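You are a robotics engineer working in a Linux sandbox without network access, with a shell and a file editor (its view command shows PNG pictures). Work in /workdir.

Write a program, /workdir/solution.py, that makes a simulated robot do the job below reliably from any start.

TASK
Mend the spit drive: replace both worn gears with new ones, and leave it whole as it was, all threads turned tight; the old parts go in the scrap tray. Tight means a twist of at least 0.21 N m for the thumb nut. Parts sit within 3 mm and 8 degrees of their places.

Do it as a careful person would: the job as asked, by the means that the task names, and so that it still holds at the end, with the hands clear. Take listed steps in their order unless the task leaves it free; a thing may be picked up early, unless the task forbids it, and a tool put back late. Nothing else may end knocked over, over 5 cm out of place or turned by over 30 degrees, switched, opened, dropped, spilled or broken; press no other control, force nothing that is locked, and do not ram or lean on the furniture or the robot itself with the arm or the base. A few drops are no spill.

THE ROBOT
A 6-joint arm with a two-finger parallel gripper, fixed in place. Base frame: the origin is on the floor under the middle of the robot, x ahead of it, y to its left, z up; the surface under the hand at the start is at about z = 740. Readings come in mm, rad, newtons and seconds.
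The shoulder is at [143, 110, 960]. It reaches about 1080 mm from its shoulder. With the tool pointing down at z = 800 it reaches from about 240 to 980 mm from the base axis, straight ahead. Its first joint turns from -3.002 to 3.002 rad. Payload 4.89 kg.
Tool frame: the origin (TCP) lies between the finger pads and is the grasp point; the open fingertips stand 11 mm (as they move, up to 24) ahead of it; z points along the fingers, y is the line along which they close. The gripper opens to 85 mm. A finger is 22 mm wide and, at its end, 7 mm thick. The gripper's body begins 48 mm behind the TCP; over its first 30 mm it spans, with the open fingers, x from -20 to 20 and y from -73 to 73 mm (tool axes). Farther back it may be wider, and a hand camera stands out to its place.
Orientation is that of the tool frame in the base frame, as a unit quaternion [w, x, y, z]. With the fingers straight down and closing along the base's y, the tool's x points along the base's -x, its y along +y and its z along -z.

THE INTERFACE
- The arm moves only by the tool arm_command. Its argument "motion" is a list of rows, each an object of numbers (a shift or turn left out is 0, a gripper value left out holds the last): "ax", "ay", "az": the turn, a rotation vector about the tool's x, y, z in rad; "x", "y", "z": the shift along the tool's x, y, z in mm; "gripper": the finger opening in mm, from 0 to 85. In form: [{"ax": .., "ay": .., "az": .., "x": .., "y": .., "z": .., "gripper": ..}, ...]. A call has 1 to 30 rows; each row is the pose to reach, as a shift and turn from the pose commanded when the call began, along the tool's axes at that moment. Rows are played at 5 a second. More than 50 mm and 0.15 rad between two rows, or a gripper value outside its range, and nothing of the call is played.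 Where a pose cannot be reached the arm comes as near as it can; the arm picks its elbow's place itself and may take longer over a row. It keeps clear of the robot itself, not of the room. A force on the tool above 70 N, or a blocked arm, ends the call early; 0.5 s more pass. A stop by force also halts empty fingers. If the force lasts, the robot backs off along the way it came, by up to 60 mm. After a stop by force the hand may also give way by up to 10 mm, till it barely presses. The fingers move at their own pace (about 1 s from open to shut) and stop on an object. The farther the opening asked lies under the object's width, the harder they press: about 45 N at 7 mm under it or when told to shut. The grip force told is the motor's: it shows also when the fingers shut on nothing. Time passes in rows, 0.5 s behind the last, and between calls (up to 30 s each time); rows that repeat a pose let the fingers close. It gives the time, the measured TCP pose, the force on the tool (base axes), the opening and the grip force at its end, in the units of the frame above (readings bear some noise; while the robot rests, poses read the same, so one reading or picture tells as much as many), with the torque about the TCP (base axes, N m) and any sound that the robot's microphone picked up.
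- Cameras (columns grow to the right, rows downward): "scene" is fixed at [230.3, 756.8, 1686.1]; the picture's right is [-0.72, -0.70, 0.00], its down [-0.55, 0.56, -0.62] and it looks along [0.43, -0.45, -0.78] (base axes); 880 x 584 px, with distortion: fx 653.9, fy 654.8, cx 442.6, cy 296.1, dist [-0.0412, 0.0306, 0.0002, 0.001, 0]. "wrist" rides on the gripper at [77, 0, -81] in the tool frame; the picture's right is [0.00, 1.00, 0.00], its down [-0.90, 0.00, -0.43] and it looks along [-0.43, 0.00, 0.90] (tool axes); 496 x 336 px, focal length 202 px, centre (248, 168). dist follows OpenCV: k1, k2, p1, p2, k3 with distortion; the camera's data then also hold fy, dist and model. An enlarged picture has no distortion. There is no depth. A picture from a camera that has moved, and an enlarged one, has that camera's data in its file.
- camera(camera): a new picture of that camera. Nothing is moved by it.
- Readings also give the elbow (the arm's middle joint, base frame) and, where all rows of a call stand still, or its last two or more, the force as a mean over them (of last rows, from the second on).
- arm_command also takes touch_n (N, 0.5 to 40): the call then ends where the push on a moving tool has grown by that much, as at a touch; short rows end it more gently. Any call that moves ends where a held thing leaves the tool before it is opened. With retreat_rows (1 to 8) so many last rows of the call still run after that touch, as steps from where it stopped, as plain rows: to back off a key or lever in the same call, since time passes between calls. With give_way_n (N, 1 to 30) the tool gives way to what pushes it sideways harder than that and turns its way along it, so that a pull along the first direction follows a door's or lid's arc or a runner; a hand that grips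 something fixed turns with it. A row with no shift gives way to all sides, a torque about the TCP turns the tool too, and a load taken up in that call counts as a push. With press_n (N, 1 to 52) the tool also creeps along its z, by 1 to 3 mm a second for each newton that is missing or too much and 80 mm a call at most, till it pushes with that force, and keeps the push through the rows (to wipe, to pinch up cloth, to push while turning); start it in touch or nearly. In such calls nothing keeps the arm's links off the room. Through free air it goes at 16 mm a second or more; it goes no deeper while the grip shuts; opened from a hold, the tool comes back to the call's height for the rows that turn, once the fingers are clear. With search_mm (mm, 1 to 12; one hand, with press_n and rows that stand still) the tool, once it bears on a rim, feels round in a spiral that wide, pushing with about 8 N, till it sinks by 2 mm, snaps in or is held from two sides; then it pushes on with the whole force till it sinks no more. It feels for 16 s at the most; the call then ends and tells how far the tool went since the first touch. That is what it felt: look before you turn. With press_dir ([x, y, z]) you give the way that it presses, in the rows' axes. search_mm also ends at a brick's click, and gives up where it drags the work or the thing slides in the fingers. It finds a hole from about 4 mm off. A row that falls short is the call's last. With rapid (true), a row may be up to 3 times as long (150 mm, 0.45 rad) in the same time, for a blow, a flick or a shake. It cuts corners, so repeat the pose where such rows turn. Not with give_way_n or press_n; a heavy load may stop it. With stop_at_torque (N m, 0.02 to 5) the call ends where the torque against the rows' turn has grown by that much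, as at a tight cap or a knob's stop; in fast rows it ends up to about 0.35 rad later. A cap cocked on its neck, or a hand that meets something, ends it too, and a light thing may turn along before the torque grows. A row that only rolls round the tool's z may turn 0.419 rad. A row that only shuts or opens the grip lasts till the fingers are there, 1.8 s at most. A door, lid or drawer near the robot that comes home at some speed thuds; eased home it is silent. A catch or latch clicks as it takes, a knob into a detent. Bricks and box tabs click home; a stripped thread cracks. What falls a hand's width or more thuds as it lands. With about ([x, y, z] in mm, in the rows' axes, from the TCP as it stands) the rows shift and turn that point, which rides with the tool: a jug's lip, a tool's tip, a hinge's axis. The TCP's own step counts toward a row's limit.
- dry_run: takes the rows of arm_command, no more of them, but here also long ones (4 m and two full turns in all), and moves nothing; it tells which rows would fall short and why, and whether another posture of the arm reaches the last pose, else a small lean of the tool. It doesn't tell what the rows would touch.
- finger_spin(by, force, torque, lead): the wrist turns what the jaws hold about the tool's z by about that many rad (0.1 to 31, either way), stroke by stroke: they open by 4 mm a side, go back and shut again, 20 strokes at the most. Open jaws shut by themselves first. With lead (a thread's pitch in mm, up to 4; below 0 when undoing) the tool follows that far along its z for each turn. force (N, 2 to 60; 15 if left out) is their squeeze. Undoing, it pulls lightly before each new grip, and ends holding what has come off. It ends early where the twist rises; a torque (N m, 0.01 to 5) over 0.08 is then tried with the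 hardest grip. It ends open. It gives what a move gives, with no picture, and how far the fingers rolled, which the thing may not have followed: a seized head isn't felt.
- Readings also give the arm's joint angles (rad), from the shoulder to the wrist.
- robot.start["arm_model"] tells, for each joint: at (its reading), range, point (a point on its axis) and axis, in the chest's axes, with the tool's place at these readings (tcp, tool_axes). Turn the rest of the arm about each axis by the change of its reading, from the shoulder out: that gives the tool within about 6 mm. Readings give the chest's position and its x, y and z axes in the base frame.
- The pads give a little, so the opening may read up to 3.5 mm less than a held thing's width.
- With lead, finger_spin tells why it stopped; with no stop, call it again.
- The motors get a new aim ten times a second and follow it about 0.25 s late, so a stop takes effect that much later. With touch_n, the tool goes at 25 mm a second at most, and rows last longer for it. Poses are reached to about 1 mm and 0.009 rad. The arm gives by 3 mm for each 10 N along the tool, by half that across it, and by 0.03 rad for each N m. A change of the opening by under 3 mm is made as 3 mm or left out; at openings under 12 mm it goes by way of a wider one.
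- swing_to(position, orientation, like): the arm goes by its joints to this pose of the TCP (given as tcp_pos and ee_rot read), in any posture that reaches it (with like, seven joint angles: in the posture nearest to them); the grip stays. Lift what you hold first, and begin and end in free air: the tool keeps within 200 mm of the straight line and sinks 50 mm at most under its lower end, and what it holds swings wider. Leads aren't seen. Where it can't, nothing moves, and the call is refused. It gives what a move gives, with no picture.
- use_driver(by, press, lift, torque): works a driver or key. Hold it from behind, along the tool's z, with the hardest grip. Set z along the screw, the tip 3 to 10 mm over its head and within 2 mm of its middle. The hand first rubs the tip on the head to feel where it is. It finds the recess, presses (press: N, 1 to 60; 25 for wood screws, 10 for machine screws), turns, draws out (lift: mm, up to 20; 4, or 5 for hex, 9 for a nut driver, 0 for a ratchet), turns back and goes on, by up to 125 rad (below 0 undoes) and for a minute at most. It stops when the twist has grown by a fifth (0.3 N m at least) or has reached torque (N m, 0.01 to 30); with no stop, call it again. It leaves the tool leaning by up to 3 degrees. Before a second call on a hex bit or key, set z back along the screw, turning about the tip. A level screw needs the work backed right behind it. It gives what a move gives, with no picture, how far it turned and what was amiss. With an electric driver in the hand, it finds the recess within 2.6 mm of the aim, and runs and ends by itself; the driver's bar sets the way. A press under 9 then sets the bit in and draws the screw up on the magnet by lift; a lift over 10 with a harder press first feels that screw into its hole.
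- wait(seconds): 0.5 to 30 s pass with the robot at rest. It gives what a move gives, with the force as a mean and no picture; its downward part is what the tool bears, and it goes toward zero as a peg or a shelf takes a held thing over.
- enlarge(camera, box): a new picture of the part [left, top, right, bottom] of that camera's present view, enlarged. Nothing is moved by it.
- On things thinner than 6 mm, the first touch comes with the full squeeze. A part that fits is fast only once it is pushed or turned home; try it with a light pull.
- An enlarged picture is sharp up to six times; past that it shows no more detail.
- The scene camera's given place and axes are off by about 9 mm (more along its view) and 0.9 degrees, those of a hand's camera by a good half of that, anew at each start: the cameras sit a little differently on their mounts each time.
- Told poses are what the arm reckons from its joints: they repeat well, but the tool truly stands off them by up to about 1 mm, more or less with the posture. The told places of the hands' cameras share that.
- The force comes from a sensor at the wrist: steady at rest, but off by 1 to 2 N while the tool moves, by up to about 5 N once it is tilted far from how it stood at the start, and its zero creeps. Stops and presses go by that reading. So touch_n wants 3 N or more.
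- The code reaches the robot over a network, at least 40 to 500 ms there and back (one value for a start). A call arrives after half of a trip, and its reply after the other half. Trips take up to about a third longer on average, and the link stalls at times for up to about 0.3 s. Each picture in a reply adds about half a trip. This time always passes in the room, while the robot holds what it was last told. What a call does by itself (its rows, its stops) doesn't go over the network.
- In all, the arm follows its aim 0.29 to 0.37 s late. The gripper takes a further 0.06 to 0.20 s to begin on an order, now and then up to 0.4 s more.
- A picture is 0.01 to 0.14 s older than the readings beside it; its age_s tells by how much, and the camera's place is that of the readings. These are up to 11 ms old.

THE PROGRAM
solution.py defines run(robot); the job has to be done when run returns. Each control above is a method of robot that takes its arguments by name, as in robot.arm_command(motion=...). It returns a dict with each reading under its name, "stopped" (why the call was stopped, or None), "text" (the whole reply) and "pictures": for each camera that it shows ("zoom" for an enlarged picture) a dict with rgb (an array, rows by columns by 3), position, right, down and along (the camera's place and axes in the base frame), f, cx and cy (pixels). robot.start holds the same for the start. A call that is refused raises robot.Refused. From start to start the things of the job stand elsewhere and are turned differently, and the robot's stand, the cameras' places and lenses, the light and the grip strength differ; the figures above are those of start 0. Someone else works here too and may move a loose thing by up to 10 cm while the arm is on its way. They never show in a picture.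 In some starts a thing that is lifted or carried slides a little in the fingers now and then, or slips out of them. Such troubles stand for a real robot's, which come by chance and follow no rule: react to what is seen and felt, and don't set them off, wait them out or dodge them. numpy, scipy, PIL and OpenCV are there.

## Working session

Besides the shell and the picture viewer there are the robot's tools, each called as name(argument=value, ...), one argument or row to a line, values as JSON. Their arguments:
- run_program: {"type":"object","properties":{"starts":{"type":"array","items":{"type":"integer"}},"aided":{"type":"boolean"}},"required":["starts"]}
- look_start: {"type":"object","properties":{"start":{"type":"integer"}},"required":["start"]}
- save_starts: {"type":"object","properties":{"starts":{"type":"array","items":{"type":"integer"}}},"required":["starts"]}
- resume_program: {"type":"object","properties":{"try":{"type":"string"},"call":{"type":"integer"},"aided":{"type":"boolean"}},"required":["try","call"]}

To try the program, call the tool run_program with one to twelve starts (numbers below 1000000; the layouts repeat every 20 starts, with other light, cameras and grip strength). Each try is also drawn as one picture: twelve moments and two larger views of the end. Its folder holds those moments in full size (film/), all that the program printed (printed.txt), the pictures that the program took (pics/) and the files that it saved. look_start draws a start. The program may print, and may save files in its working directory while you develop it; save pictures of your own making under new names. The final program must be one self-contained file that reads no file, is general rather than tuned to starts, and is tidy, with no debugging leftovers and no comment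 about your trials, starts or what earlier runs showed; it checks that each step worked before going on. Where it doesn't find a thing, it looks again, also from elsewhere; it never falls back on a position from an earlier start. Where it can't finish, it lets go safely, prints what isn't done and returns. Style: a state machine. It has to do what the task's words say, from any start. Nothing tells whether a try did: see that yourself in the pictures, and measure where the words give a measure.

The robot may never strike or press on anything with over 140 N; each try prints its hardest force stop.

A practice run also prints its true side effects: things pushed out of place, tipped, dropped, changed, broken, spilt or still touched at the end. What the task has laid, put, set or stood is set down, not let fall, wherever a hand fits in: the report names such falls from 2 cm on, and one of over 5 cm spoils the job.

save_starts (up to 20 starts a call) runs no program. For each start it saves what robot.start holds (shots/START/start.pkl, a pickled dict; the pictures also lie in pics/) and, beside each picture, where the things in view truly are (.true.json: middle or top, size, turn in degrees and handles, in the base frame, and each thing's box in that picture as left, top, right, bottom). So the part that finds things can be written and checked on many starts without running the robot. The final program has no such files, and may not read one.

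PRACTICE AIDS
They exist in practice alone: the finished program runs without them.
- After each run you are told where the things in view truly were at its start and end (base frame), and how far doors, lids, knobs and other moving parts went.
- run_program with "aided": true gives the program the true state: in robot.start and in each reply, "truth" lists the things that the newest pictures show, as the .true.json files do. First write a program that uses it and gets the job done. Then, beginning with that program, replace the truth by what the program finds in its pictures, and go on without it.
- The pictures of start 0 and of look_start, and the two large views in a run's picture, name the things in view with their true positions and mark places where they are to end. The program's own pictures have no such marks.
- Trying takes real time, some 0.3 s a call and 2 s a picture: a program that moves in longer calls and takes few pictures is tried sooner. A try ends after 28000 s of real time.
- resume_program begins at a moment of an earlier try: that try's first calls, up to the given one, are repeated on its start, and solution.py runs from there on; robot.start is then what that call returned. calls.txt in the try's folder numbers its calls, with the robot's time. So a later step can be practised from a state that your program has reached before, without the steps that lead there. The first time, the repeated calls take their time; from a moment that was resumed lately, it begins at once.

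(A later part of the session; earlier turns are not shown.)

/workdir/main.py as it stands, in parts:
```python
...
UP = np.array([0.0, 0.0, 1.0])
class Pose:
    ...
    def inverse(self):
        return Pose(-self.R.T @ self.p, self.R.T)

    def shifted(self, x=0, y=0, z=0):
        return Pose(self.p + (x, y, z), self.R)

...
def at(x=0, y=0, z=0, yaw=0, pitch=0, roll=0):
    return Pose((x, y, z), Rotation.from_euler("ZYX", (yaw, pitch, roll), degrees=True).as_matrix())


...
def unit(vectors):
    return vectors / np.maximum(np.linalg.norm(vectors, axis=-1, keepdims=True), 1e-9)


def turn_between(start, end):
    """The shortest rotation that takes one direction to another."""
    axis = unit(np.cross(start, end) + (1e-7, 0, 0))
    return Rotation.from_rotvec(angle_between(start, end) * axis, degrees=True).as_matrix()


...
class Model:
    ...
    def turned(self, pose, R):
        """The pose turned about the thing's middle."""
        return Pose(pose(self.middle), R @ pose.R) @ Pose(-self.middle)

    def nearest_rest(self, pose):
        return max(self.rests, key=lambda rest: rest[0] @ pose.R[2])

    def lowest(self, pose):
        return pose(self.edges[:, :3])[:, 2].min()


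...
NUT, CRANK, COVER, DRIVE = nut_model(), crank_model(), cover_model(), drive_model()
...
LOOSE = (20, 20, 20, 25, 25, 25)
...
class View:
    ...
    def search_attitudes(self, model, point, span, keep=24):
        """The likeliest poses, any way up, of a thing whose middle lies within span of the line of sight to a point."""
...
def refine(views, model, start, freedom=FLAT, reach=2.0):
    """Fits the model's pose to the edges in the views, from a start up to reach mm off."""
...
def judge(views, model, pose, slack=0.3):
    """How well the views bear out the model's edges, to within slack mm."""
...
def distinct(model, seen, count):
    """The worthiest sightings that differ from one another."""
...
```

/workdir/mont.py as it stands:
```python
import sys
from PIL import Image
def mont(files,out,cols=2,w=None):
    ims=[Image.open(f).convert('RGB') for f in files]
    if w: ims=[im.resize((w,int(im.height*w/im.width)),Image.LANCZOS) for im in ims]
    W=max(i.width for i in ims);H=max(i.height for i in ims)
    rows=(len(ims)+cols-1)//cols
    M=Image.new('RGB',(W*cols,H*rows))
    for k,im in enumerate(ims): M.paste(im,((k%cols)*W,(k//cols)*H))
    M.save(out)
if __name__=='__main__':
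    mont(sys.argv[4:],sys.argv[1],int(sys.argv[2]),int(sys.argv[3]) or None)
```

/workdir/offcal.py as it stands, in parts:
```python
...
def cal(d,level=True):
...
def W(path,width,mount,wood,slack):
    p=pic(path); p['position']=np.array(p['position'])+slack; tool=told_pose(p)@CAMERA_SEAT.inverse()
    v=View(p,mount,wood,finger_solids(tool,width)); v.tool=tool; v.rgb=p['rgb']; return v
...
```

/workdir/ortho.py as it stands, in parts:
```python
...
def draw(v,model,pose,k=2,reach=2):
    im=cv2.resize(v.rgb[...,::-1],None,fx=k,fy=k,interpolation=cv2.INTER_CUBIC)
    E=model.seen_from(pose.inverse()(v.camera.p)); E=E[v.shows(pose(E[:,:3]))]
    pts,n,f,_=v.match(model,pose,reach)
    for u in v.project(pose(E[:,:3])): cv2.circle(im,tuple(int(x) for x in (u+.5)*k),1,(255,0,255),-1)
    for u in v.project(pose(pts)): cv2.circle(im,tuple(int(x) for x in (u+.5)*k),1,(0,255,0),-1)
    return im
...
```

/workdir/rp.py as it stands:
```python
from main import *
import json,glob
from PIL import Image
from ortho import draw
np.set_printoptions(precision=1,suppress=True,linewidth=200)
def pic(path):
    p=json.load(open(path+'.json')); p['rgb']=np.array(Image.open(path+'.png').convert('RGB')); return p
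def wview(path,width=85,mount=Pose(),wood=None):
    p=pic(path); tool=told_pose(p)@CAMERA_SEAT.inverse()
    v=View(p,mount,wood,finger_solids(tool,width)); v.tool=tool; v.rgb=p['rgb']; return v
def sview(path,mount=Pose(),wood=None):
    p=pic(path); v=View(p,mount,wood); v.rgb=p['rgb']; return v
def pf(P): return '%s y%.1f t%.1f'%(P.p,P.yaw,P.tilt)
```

```bash
cd /workdir && ls runs/020_start15/pics/*.png | sed -n 8,22p; ls runs/020_start16/pics/*.png | sed -n 8,22p; grep -n "" runs/020_start16/log.txt | sed -n 48,100p | cut -c1-220
```

```text
runs/020_start15/pics/013_zoom.png
runs/020_start15/pics/015_zoom.png
runs/020_start15/pics/023_wrist.png
runs/020_start15/pics/025_zoom.png
runs/020_start15/pics/028_zoom.png
runs/020_start15/pics/031_zoom.png
runs/020_start15/pics/046_zoom.png
runs/020_start15/pics/059_wrist.png
runs/020_start15/pics/062_zoom.png
runs/020_start15/pics/065_zoom.png
runs/020_start15/pics/067_zoom.png
runs/020_start15/pics/070_zoom.png
runs/020_start15/pics/073_zoom.png
runs/020_start15/pics/075_wrist.png
runs/020_start15/pics/078_zoom.png
runs/020_start16/pics/013_zoom.png
runs/020_start16/pics/015_zoom.png
runs/020_start16/pics/022_zoom.png
runs/020_start16/pics/037_zoom.png
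runs/020_start16/pics/051_wrist.png
runs/020_start16/pics/053_zoom.png
runs/020_start16/pics/056_zoom.png
runs/020_start16/pics/080_wrist.png
runs/020_start16/pics/082_zoom.png
runs/020_start16/pics/085_zoom.png
runs/020_start16/pics/087_zoom.png
runs/020_start16/pics/090_zoom.png
runs/020_start16/pics/092_zoom.png
runs/020_start16/pics/095_zoom.png
runs/020_start16/pics/097_wrist.png
48:  93.9 #37    . arm_co 1  [-17.9 -33.6 111.1] y89.8 t0.1 F [-0.1, -0.1, -0.2] Mz 0.0 w 0.0 
49:  93.9 #37 X injected slip
50:  93.9 #37 RECOVER
51:  95.6 #38    . arm_co 1  [-17.9 -33.6 111.1] y89.8 t0.1 F [0.1, -0.1, -0.1] Mz -0.01 w 30.0 
52:  96.9 #39    . arm_co 3  [-18.1 -33.4 130.4] y89.8 t0.2 F [0.2, 0.1, 0.0] Mz -0.02 w 30.0 
53:  96.9 #39 HUNT crank
54:  98.3 #40    . arm_co 3  [-18.2 -33.7 194.1] y89.8 t0.2 F [0.1, -0.2, -0.3] Mz -0.01 w 85.2 
55:  98.3 #41 SPOTS crank -> [array([ -85.3, -149. ,   32.8]), array([247.7, -23.8,  40.4]), array([-291.5,    2.7,   19.6])] cpu 0.2
56: 100.8 #42    . arm_co 7  [ -85.2 -149.2  126.8] y128.0 t0.1 F [0.2, -0.5, 0.3] Mz 0.0 w 85.2 
57: 100.8 #43       guesses [(0.64, 95), (0.58, 80), (0.55, 98), (0.49, 98), (0.5, 99), (0.49, 99)]
58: 113.0 #44    . arm_co 12  [ -85.2 -149.1  126.7] y52.2 t0.1 F [0.5, -0.5, 0.0] Mz 0.0 w 85.2 
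59: 113.0 #45       anyhow fit 0.66 shown 0.64 [ -82.8 -185.9   12.2] y108.5 t90.0
60: 113.0 #45 EXAMINE crank -> at [ -85.3 -149.    32.8] True [ -82.8 -185.9   12. ] y108.5 t90.0 | true [ -65.1 -156.7   -3.4] y108.1 t0.0 tilt 90 cpu 10.7
61: 113.0 #45 SET_UPRIGHT crank
62: 113.0 #51 PLAN_RESCUE crank -> [ -61.8 -127.4   28.9] y-163.4 t20.3 w 17.6 euler [-253.4   19.9    4. ] room 1.0 cpu 1.1
63: 121.4 #52    . arm_co 21  [ -47.5 -119.3   71.6] y-163.4 t20.0 F [-0.8, 0.1, -0.2] Mz -0.02 w 26.4 
64: 121.4 #52 GRASP crank [ -61.8 -127.4   28.9] y16.6 t159.7 17.6
65: 123.1 #53    . arm_co 5  [ -55.  -123.8   51.1] y-163.4 t20.0 F [-0.6, 0.2, 0.3] Mz 0.0 w 26.4 
66: 126.0 #54    . arm_co 11 {'touch_n': 6} [ -61.8 -127.5   29. ] y-163.5 t20.5 F [-0.2, 0.0, 0.0] Mz 0.01 w 26.4 
67: 127.7 #55    . arm_co 1  [ -61.8 -127.5   29.1] y-163.5 t20.5 F [-0.5, 0.2, 0.9] Mz -0.01 w 18.0 
68: 130.5 #56    . arm_co 10 {'touch_n': 20} [ -62.  -127.    79.1] y-163.5 t20.5 F [-0.7, 0.3, -0.4] Mz -0.01 w 18.0 
69: 130.5 #56 PARK crank
70: 130.5 #57 FREE_SPOT cover -> [ 160. -170.   -3.] y0.0 t0.0 cpu 0.1
71: 130.5 #58 FREE_SPOT crank -> [ -60. -230.    4.] y13.8 t19.7 cpu 0.0
72: 136.1 #59    . arm_co 22  [ -34.9 -268.4   73.5] y50.8 t51.7 F [-1.3, -0.7, -0.5] Mz -0.13 w 18.0 
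73: 137.4 #60    . arm_co 3  [ -33.  -281.2   72.3] y37.8 t57.6 F [-1.7, -0.4, -0.1] Mz -0.17 w 18.0 
74: 140.6 #61    . arm_co 16 {'touch_n': 4} [ -32.9 -280.9   32.6] y37.9 t57.7 F [-1.3, 0.0, 1.9] Mz -0.13 w 18.0 ['stopped in row 13: the force on the tool changed by as much as was asked; the commanded pose now lies on
75: 141.9 #62    . arm_co 1  [ -32.9 -280.8   32.7] y37.3 t57.5 F [-2.0, -0.8, 0.5] Mz -0.2 w 31.5 
76: 143.7 #63    . arm_co 5  [   4.1 -276.2   57. ] y37.3 t57.5 F [-1.4, -0.2, 0.3] Mz -0.14 w 31.5 
77: 143.7 #63 HUNT crank
78: 146.8 #64    . arm_co 12  [ -59.6 -229.7  193.7] y89.7 t0.2 F [0.4, 0.0, -0.7] Mz 0.0 w 84.9 
79: 146.8 #65 SPOTS crank -> [array([ -53.5, -238.6,   10. ]), array([-100.1, -170.6,   30.5]), array([247. , -82.2,  39.5])] cpu 0.2
80: 149.3 #66    . arm_co 7  [ -53.2 -238.6  126.7] y128.1 t0.1 F [0.1, 0.0, -0.1] Mz 0.01 w 84.9 
81: 149.3 #67       guesses [(0.66, 27), (0.51, 150), (0.47, 30), (0.47, 171), (0.45, 131), (0.41, 45)]
82: 161.7 #68    . arm_co 12  [ -53.2 -238.7  126.7] y52.2 t0.1 F [0.1, 0.2, -0.3] Mz 0.0 w 84.9 
83: 161.7 #69       anyhow fit 0.00 shown 0.00 [ -64.1 -225.4   -2.4] y18.3 t26.8
84: 161.7 #69 EXAMINE crank -> at [ -53.5 -238.6   10. ] False [ -60. -230.    4.] y13.8 t19.7 | true [ -51.  -256.7  -11.4] y15.1 t0.0 tilt 16 cpu 10.9
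85: 166.6 #70    . arm_co 12  [-100.7 -170.6  127. ] y128.1 t0.3 F [-0.3, -0.2, -0.4] Mz 0.0 w 84.9 
86: 166.6 #71       guesses [(0.41, 146), (0.22, 32), (0.21, 145), (0.2, 115), (0.2, 60), (0.15, 77)]
87: 179.3 #72    . arm_co 12  [ -99.8 -170.5  127.1] y52.0 t0.1 F [-0.1, -0.2, -0.1] Mz 0.0 w 84.9 
88: 179.3 #73       anyhow fit 0.00 shown 0.00 [ -95.9 -167.9   57.5] y21.4 t146.3
89: 179.3 #73 EXAMINE crank -> at [-100.1 -170.6   30.5] False [ -60. -230.    4.] y13.8 t19.7 | true [ -51.  -256.7  -11.4] y15.1 t0.0 tilt 16 cpu 11.1
90: 184.2 #74    . arm_co 12  [247.4 -82.  131.5] y128.1 t0.3 F [0.6, 0.0, -0.5] Mz 0.0 w 84.9 
91: 184.2 #75       guesses [(0.4, 74), (0.33, 72), (0.31, 72), (0.31, 108), (0.29, 76), (0.28, 108)]
92: 196.9 #76    . arm_co 12  [247.3 -82.  131.7] y51.9 t0.0 F [0.6, -0.4, -0.2] Mz 0.0 w 84.9 
93: 196.9 #77       anyhow fit 0.00 shown 0.00 [252.7 -82.3  23.6] y2.2 t74.2
94: 196.9 #77 EXAMINE crank -> at [247.  -82.2  39.5] False [ -60. -230.    4.] y13.8 t19.7 | true [ -51.  -256.7  -11.4] y15.1 t0.0 tilt 16 cpu 11.3
95: 202.4 #78    . arm_co 14  [-230.2 -150.2  284.7] y89.8 t0.2 F [-0.3, -0.4, -0.6] Mz 0.0 w 84.9 
96: 202.4 #79 SPOTS crank -> [array([-674.5,   30.5,   10. ]), array([-639.3,  -94.5,   10. ]), array([-679.7,  150.5,   10. ])] cpu 0.2
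97: 205.3 #80    . arm_co 9  [-490.8  -89.8  126. ] y127.6 t0.2 F [0.6, 0.1, -0.9] Mz -0.01 w 84.9 
98: 205.3 #81       guesses [(0.39, 88), (0.36, 88), (0.35, 88), (0.35, 88), (0.33, 88), (0.31, 88)]
99: 205.3 #81 EXAMINE crank -> at [-674.5   30.5   10. ] False [ -60. -230.    4.] y13.8 t19.7 | true [ -51.  -256.7  -11.4] y15.1 t0.0 tilt 16 cpu 11.1
100: 217.8 #82    . arm_co 3  [-530.2 -153.4  127.4] y128.3 t0.3 F [0.1, -0.4, -0.4] Mz 0.01 w 84.9 
```

```bash
cd /workdir && python3 mont.py m.png 3 620 runs/020_start15/pics/059_wrist.png runs/020_start16/pics/053_zoom.png runs/020_start16/pics/056_zoom.png runs/020_start16/pics/080_wrist.png runs/020_start16/pics/082_zoom.png runs/020_start16/pics/085_zoom.png
```

```text
(no output)
```

View /workdir/m.png

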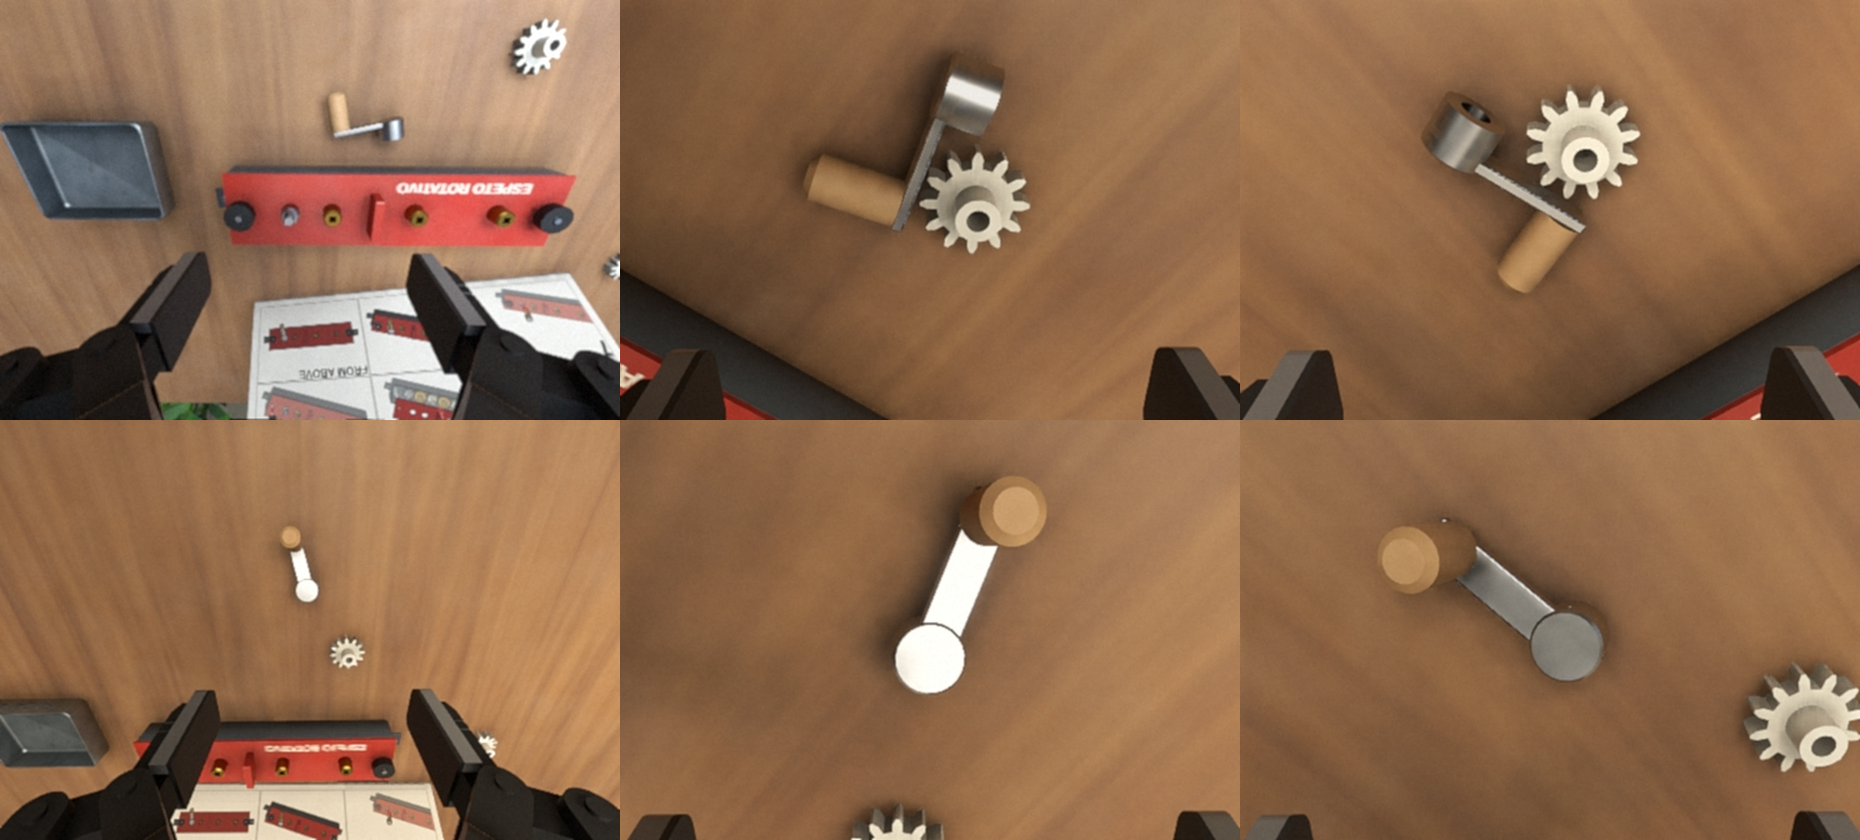

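```bash
cd /workdir && cat > t10.py <<'EOF'
from offcal import *
d='runs/020_start16'; m,dr,wood,slack=cal(d)
vs=[W(d+'/pics/%s_zoom'%k,85,m,wood,slack) for k in ('082','085')]
pt=dr((-53.5,-238.6,10)); model=CRANK
g=distinct(model,[refine(vs[:1],model,p,LOOSE,3.5) for p in vs[0].search_attitudes(model,pt,25)],6)
for x in g: print('%.2f'%x.fit,pf(dr.inverse()@x.pose),model.lowest(x.pose)-dr.p[2])
guess=g[0].pose; ray=unit(guess(model.middle)-vs[0].camera.p)
print([ (k,round(judge(vs[1:],model,guess.shifted(*k*ray),1.2).fit,2)) for k in range(-36,37,3)])
s=model.turned(guess,turn_between(guess.R@model.nearest_rest(guess)[0],UP)); s=s.shifted(*ray*(dr.p[2]-model.lowest(s))/ray[2])
print('settled',pf(dr.inverse()@s)); r=refine(vs,model,s,LOOSE,3); print(r.fit,pf(dr.inverse()@r.pose),model.lowest(r.pose)-dr.p[2])
t=dr@at(-59,-229,3.3,15.1,roll=16); r2=refine(vs,model,t,LOOSE,3); print(r2.fit,pf(dr.inverse()@r2.pose),model.lowest(r2.pose)-dr.p[2])
cv2.imwrite('m.png',np.vstack([np.hstack([draw(v,model,p,2) for v in vs]) for p in (s,r2.pose)]))
EOF
python3 t10.py
```

```text
0_start16 level drive [634.7 249.7 739.4] -90.07 mount [-1.2 -4.3  4.3] [-0.2 -0.   0.4] [0.96, 0.93, 0.81, 0.72, 0.75]
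0.67 [ -64.2 -225.7   -2.4] y18.2 t26.1 -13.73378803564799
0.52 [ -53.6 -237.5   27.3] y-161.5 t150.2 -42.74934044456427
0.51 [ -61.1 -222.    -2.9] y10.4 t30.9 -20.485728943594836
0.47 [ -58.  -232.6   17.5] y-162.4 t170.5 -34.58141887675936
0.46 [ -65.1 -229.4   -8.1] y17.9 t15.6 -11.246516855116397
0.45 [ -51.4 -242.1   37.9] y-162.4 t131.0 -36.77075040560487
[(-36, np.float64(0.14)), (-33, np.float64(0.07)), (-30, np.float64(0.05)), (-27, np.float64(0.1)), (-24, np.float64(0.07)), (-21, np.float64(0.09)), (-18, np.float64(0.19)), (-15, np.float64(0.29)), (-12, np.float64(0.42)), (-9, np.float64(0.46)), (-6, np.float64(0.38)), (-3, np.float64(0.42)), (0, np.float64(0.32)), (3, np.float64(0.18)), (6, np.float64(0.12)), (9, np.float64(0.17)), (12, np.float64(0.13)), (15, np.float64(0.13)), (18, np.float64(0.14)), (21, np.float64(0.08)), (24, np.float64(0.16)), (27, np.float64(0.16)), (30, np.float64(0.09)), (33, np.float64(0.07)), (36, np.float64(0.06))]
settled [ -57.8 -229.3    3.3] y17.4 t16.0
0.26262626262626265 [ -59.  -230.1    2.6] y17.4 t15.2 -0.5368472320639057
0.6767676767676768 [ -58.4 -229.6    2.7] y15.1 t15.5 -0.4956878432152507
```

View /workdir/m.png

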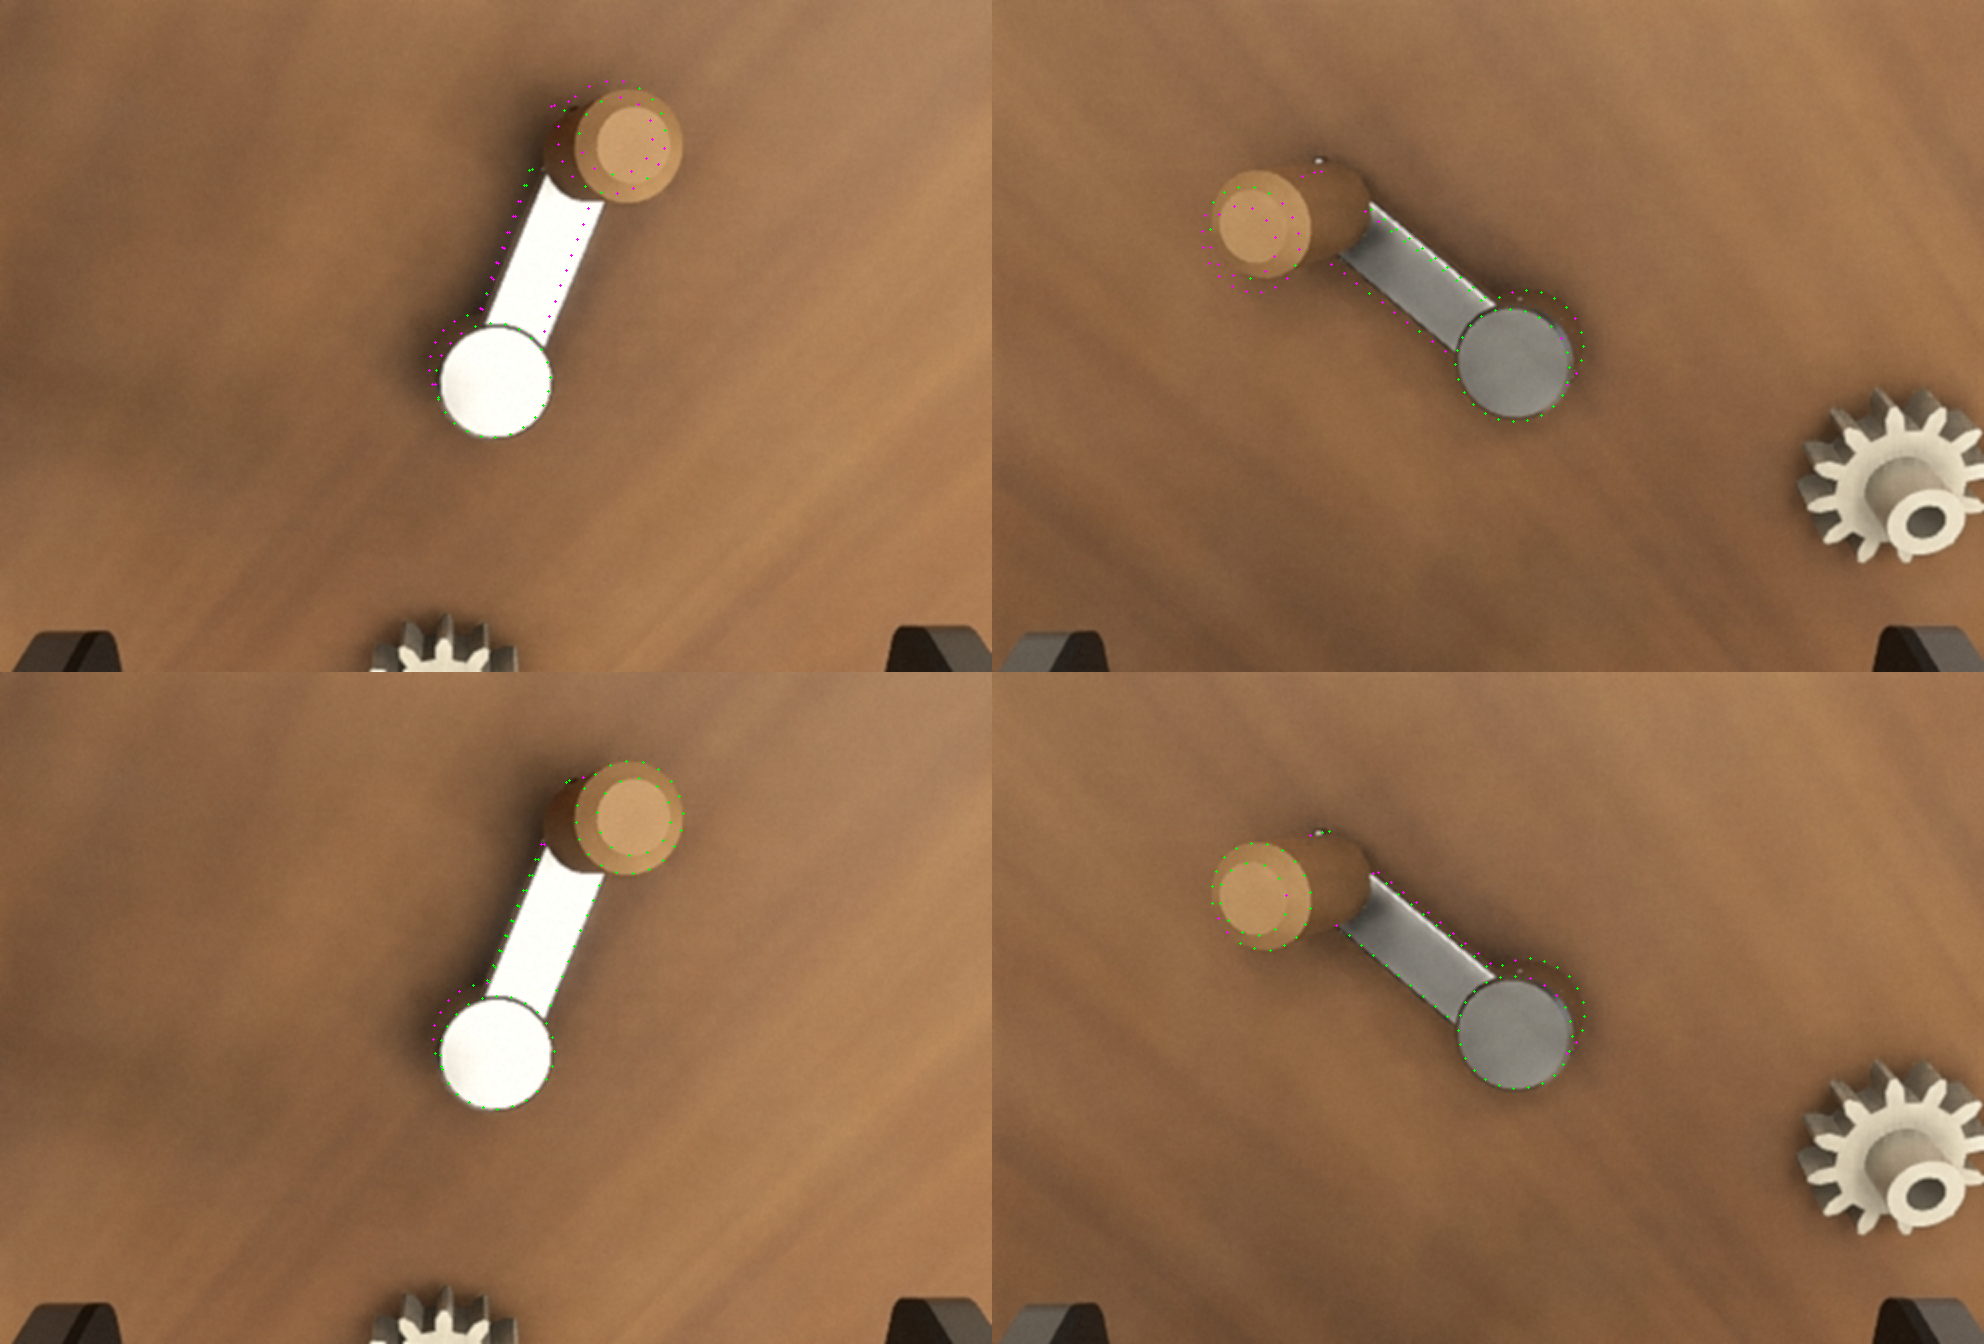

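```bash
cd /workdir && sed -n 36,50p runs/020_start16/calls.txt | cut -c1-200; cat runs/020_start16/pics/082_zoom.json; ls runs/020_start16/pics/ | head -30; for s in 18 19; do echo "== $s"; grep "DROP\|EXAMINE.*True\|PLAN_RESCUE\|PRINT\| X " runs/020_start$s/log.txt | cut -c1-230; done
```

```text
36 92.4 s arm_command
37 93.9 s arm_command
38 95.6 s arm_command
39 96.9 s arm_command
40 98.3 s arm_command
41 98.4 s camera
42 100.8 s arm_command
43 100.9 s enlarge
44 113.0 s arm_command
45 113.1 s enlarge
46 115.6 s dry_run
47 115.8 s dry_run
48 115.8 s dry_run
49 116.1 s dry_run
50 116.2 s dry_run
{"position": [336.0, 256.5, 946.9], "right": [-0.6178, 0.7863, 0.0011], "down": [0.7106, 0.5577, 0.429], "along": [0.3367, 0.2659, -0.9033], "f": 501.3, "cx": 245.5, "cy": 196.5, "age_s": 0.023}000_scene.json
000_scene.png
000_wrist.json
000_wrist.png
001_scene.json
001_scene.png
004_wrist.json
004_wrist.png
006_wrist.json
006_wrist.png
007_scene.json
007_scene.png
009_zoom.json
009_zoom.png
013_zoom.json
013_zoom.png
015_zoom.json
015_zoom.png
022_zoom.json
022_zoom.png
037_zoom.json
037_zoom.png
051_wrist.json
051_wrist.png
053_zoom.json
053_zoom.png
056_zoom.json
056_zoom.png
080_wrist.json
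080_wrist.png
== 18
  73.3 #22 EXAMINE new gear -> at [-188.7   61.1   12. ] True [-188.5   60.9    0.1] y-38.6 t0.2 | true [-189.1   60.8    0.6] y171.0 t0.0 tilt 0 cpu 5.0
 107.6 #41 X the held part slipped out
 129.6 #49 EXAMINE crank -> at [ 177.8 -147.2   10. ] True [ 170.5 -136.6    3.2] y30.7 t15.7 | true [ 184.9 -162.1  -11.4] y30.0 t0.0 tilt 16 cpu 11.7
 134.6 #51 PRINT recovered crank drive
 152.4 #58 DROP new gear lean [ 104.2 -208.1   51.2] y-14.4 t35.4
 155.8 #60 X injected slip
 170.9 #68 EXAMINE new gear -> at [ 104.9 -208.9   12. ] True [ 105.  -209.3    0.1] y-75.1 t0.2 | true [ 104.9 -209.1    0.6] y-165.0 t0.0 tilt 0 cpu 5.0
 176.3 #70 PRINT recovered new gear lean
 198.0 #78 EXAMINE crank -> at [ 175.6 -146.    10. ] True [ 170.1 -136.2    3.5] y30.1 t16.5 | true [ 184.9 -162.1  -11.4] y30.0 t0.0 tilt 16 cpu 12.0
 214.3 #85 DROP crank lean [ -75.1 -205.5  110.3] y-33.2 t43.3
 217.4 #87 X injected slip
 552.6 #165 PRINT X2 the crank is nowhere to be seen
 851.6 #235 PRINT X2 the crank is nowhere to be seen
1145.7 #311 PRINT X2 the crank is nowhere to be seen
1159.5 #314 PRINT The spit drive is mended.
== 19
  93.7 #35 DROP crank drive [-59.5 -43.1  84.4] y0.0 t0.1
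  96.7 #37 X injected slip
 324.4 #92 PRINT X2 the crank is nowhere to be seen
 395.1 #110 EXAMINE crank -> at [-60.7 -49.7  16.9] True [-46.4 -55.   45.6] y94.3 t130.7 | true [-52.6 -76.7  -9.2] y-10.0 t0.0 tilt 50 cpu 12.1
 395.1 #114 PLAN_RESCUE crank -> [-47.3 -50.3  60. ] y89.4 t11.4 w 24 euler [ -0.6 -10.8  -3.7] room 2.5 cpu 0.8
 430.6 #132 PRINT X2 things are in the way of the crank
 550.4 #179 EXAMINE crank -> at [-194.8 -135.1   10. ] True [-174.5 -127.9   13.7] y-5.1 t89.2 | true [-196.6 -155.7   -3.2] y2.0 t0.0 tilt 90 cpu 9.0
 550.4 #188 PLAN_RESCUE crank -> [-223.5 -169.    31.2] y95.6 t29.9 w 17.6 euler [ 5.6 29.  -7.6] room 2.4 cpu 1.0
 630.9 #211 EXAMINE crank -> at [-235.  -260.8   10. ] True [-238.6 -249.8    3.1] y12.3 t15.4 | true [-232.6 -278.7  -11.2] y12.0 t0.0 tilt 16 cpu 12.0
 635.9 #213 PRINT recovered crank drive
 649.4 #221 EXAMINE new gear -> at [-153.7 -189.5   12. ] True [-154.  -189.7    0.2] y-136.0 t0.6 | true [-154.6 -190.7    0.8] y-46.0 t0.0 tilt 0 cpu 4.6
 664.9 #228 DROP new gear lean [ -26.9 -208.1   63.3] y-103.7 t38.8
 667.8 #230 X injected slip
 682.9 #238 EXAMINE new gear -> at [ -11.9 -209.    10. ] True [ -13.7 -206.9   21.8] y-48.2 t131.1 | true [ -10.6 -215.7  -12.2] y89.0 t0.0 tilt 131 cpu 4.4
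 682.9 #239 PLAN_RESCUE new gear -> [ -12.5 -210.8   32. ] y110.7 t1.5 w 40.2 euler [20.7  1.1 -1.1] room 10.4 cpu 1.0
 721.6 #256 EXAMINE new gear -> at [ -40.9 -311.4   10. ] True [ -40.2 -310.    20.1] y-0.4 t90.2 | true [ -40.6 -322.7   -4.2] y0.0 t0.0 tilt 90 cpu 4.2
 721.6 #257 PLAN_RESCUE new gear -> [ -39.8 -315.    33.6] y90.1 t1.8 w 40.2 euler [0.1 0.2 1.8] room 11.8 cpu 0.5
 758.8 #274 EXAMINE new gear -> at [ -39.3 -335.7   12. ] True [ -39.5 -336.     0.1] y-104.2 t0.2 | true [ -39.6 -336.7    0.8] y-74.0 t0.0 tilt 0 cpu 5.1
 764.0 #276 PRINT recovered new gear lean
 777.5 #283 DROP crank lean [ -61.9 -210.6  125.3] y11.3 t51.8
 780.6 #285 X injected slip
 818.1 #297 EXAMINE crank -> at [ -17.6 -247.1   10. ] True [ -30.6 -239.7   11.9] y74.3 t89.0 | true [  -5.6 -263.7   -3.2] y88.0 t0.0 tilt 90 cpu 8.8
 818.1 #305 PLAN_RESCUE crank -> [   6.3 -290.7   28.1] y178.2 t10.0 w 17.6 euler [88.2  9.  -4.4] room 1.1 cpu 1.1
 866.2 #322 EXAMINE crank -> at [ -20.  -100.6   10. ] True [-23.1 -90.3   3.2] y14.9 t15.5 | true [ -15.6 -118.7  -11.2] y15.0 t0.0 tilt 16 cpu 10.5
 870.8 #324 PRINT recovered crank lean
 873.5 #325 PRINT The spit drive is mended.
```

```bash
cd /workdir && ls && wc -l src/*.py
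```

```text
__pycache__
a.txt
build.py
cal.pkl
dev.py
dims.py
dims2.py
dims3.py
dims4.py
drops.py
ed.py
exp1.py
exp2.py
exp3.py
hook.py
lay.png
lay.py
m.png
m2.png
main.py
mont.py
offcal.py
ortho.py
pics
poses_crank.pkl
poses_gear.pkl
poses_nut.pkl
rect.py
rp.py
runs
shots
solution.py
src
src_bak018
src_bak019
start0
t1.py
t10.py
t2.py
t3.py
t4.py
t5.py
t6.py
t7.py
t8.py
t9.py
  180 src/a_geo.py
  210 src/b_parts.py
  350 src/c_view.py
  216 src/d_arm.py
  215 src/e_bench.py
  410 src/f_worker.py
  213 src/g_job.py
 1794 total
```

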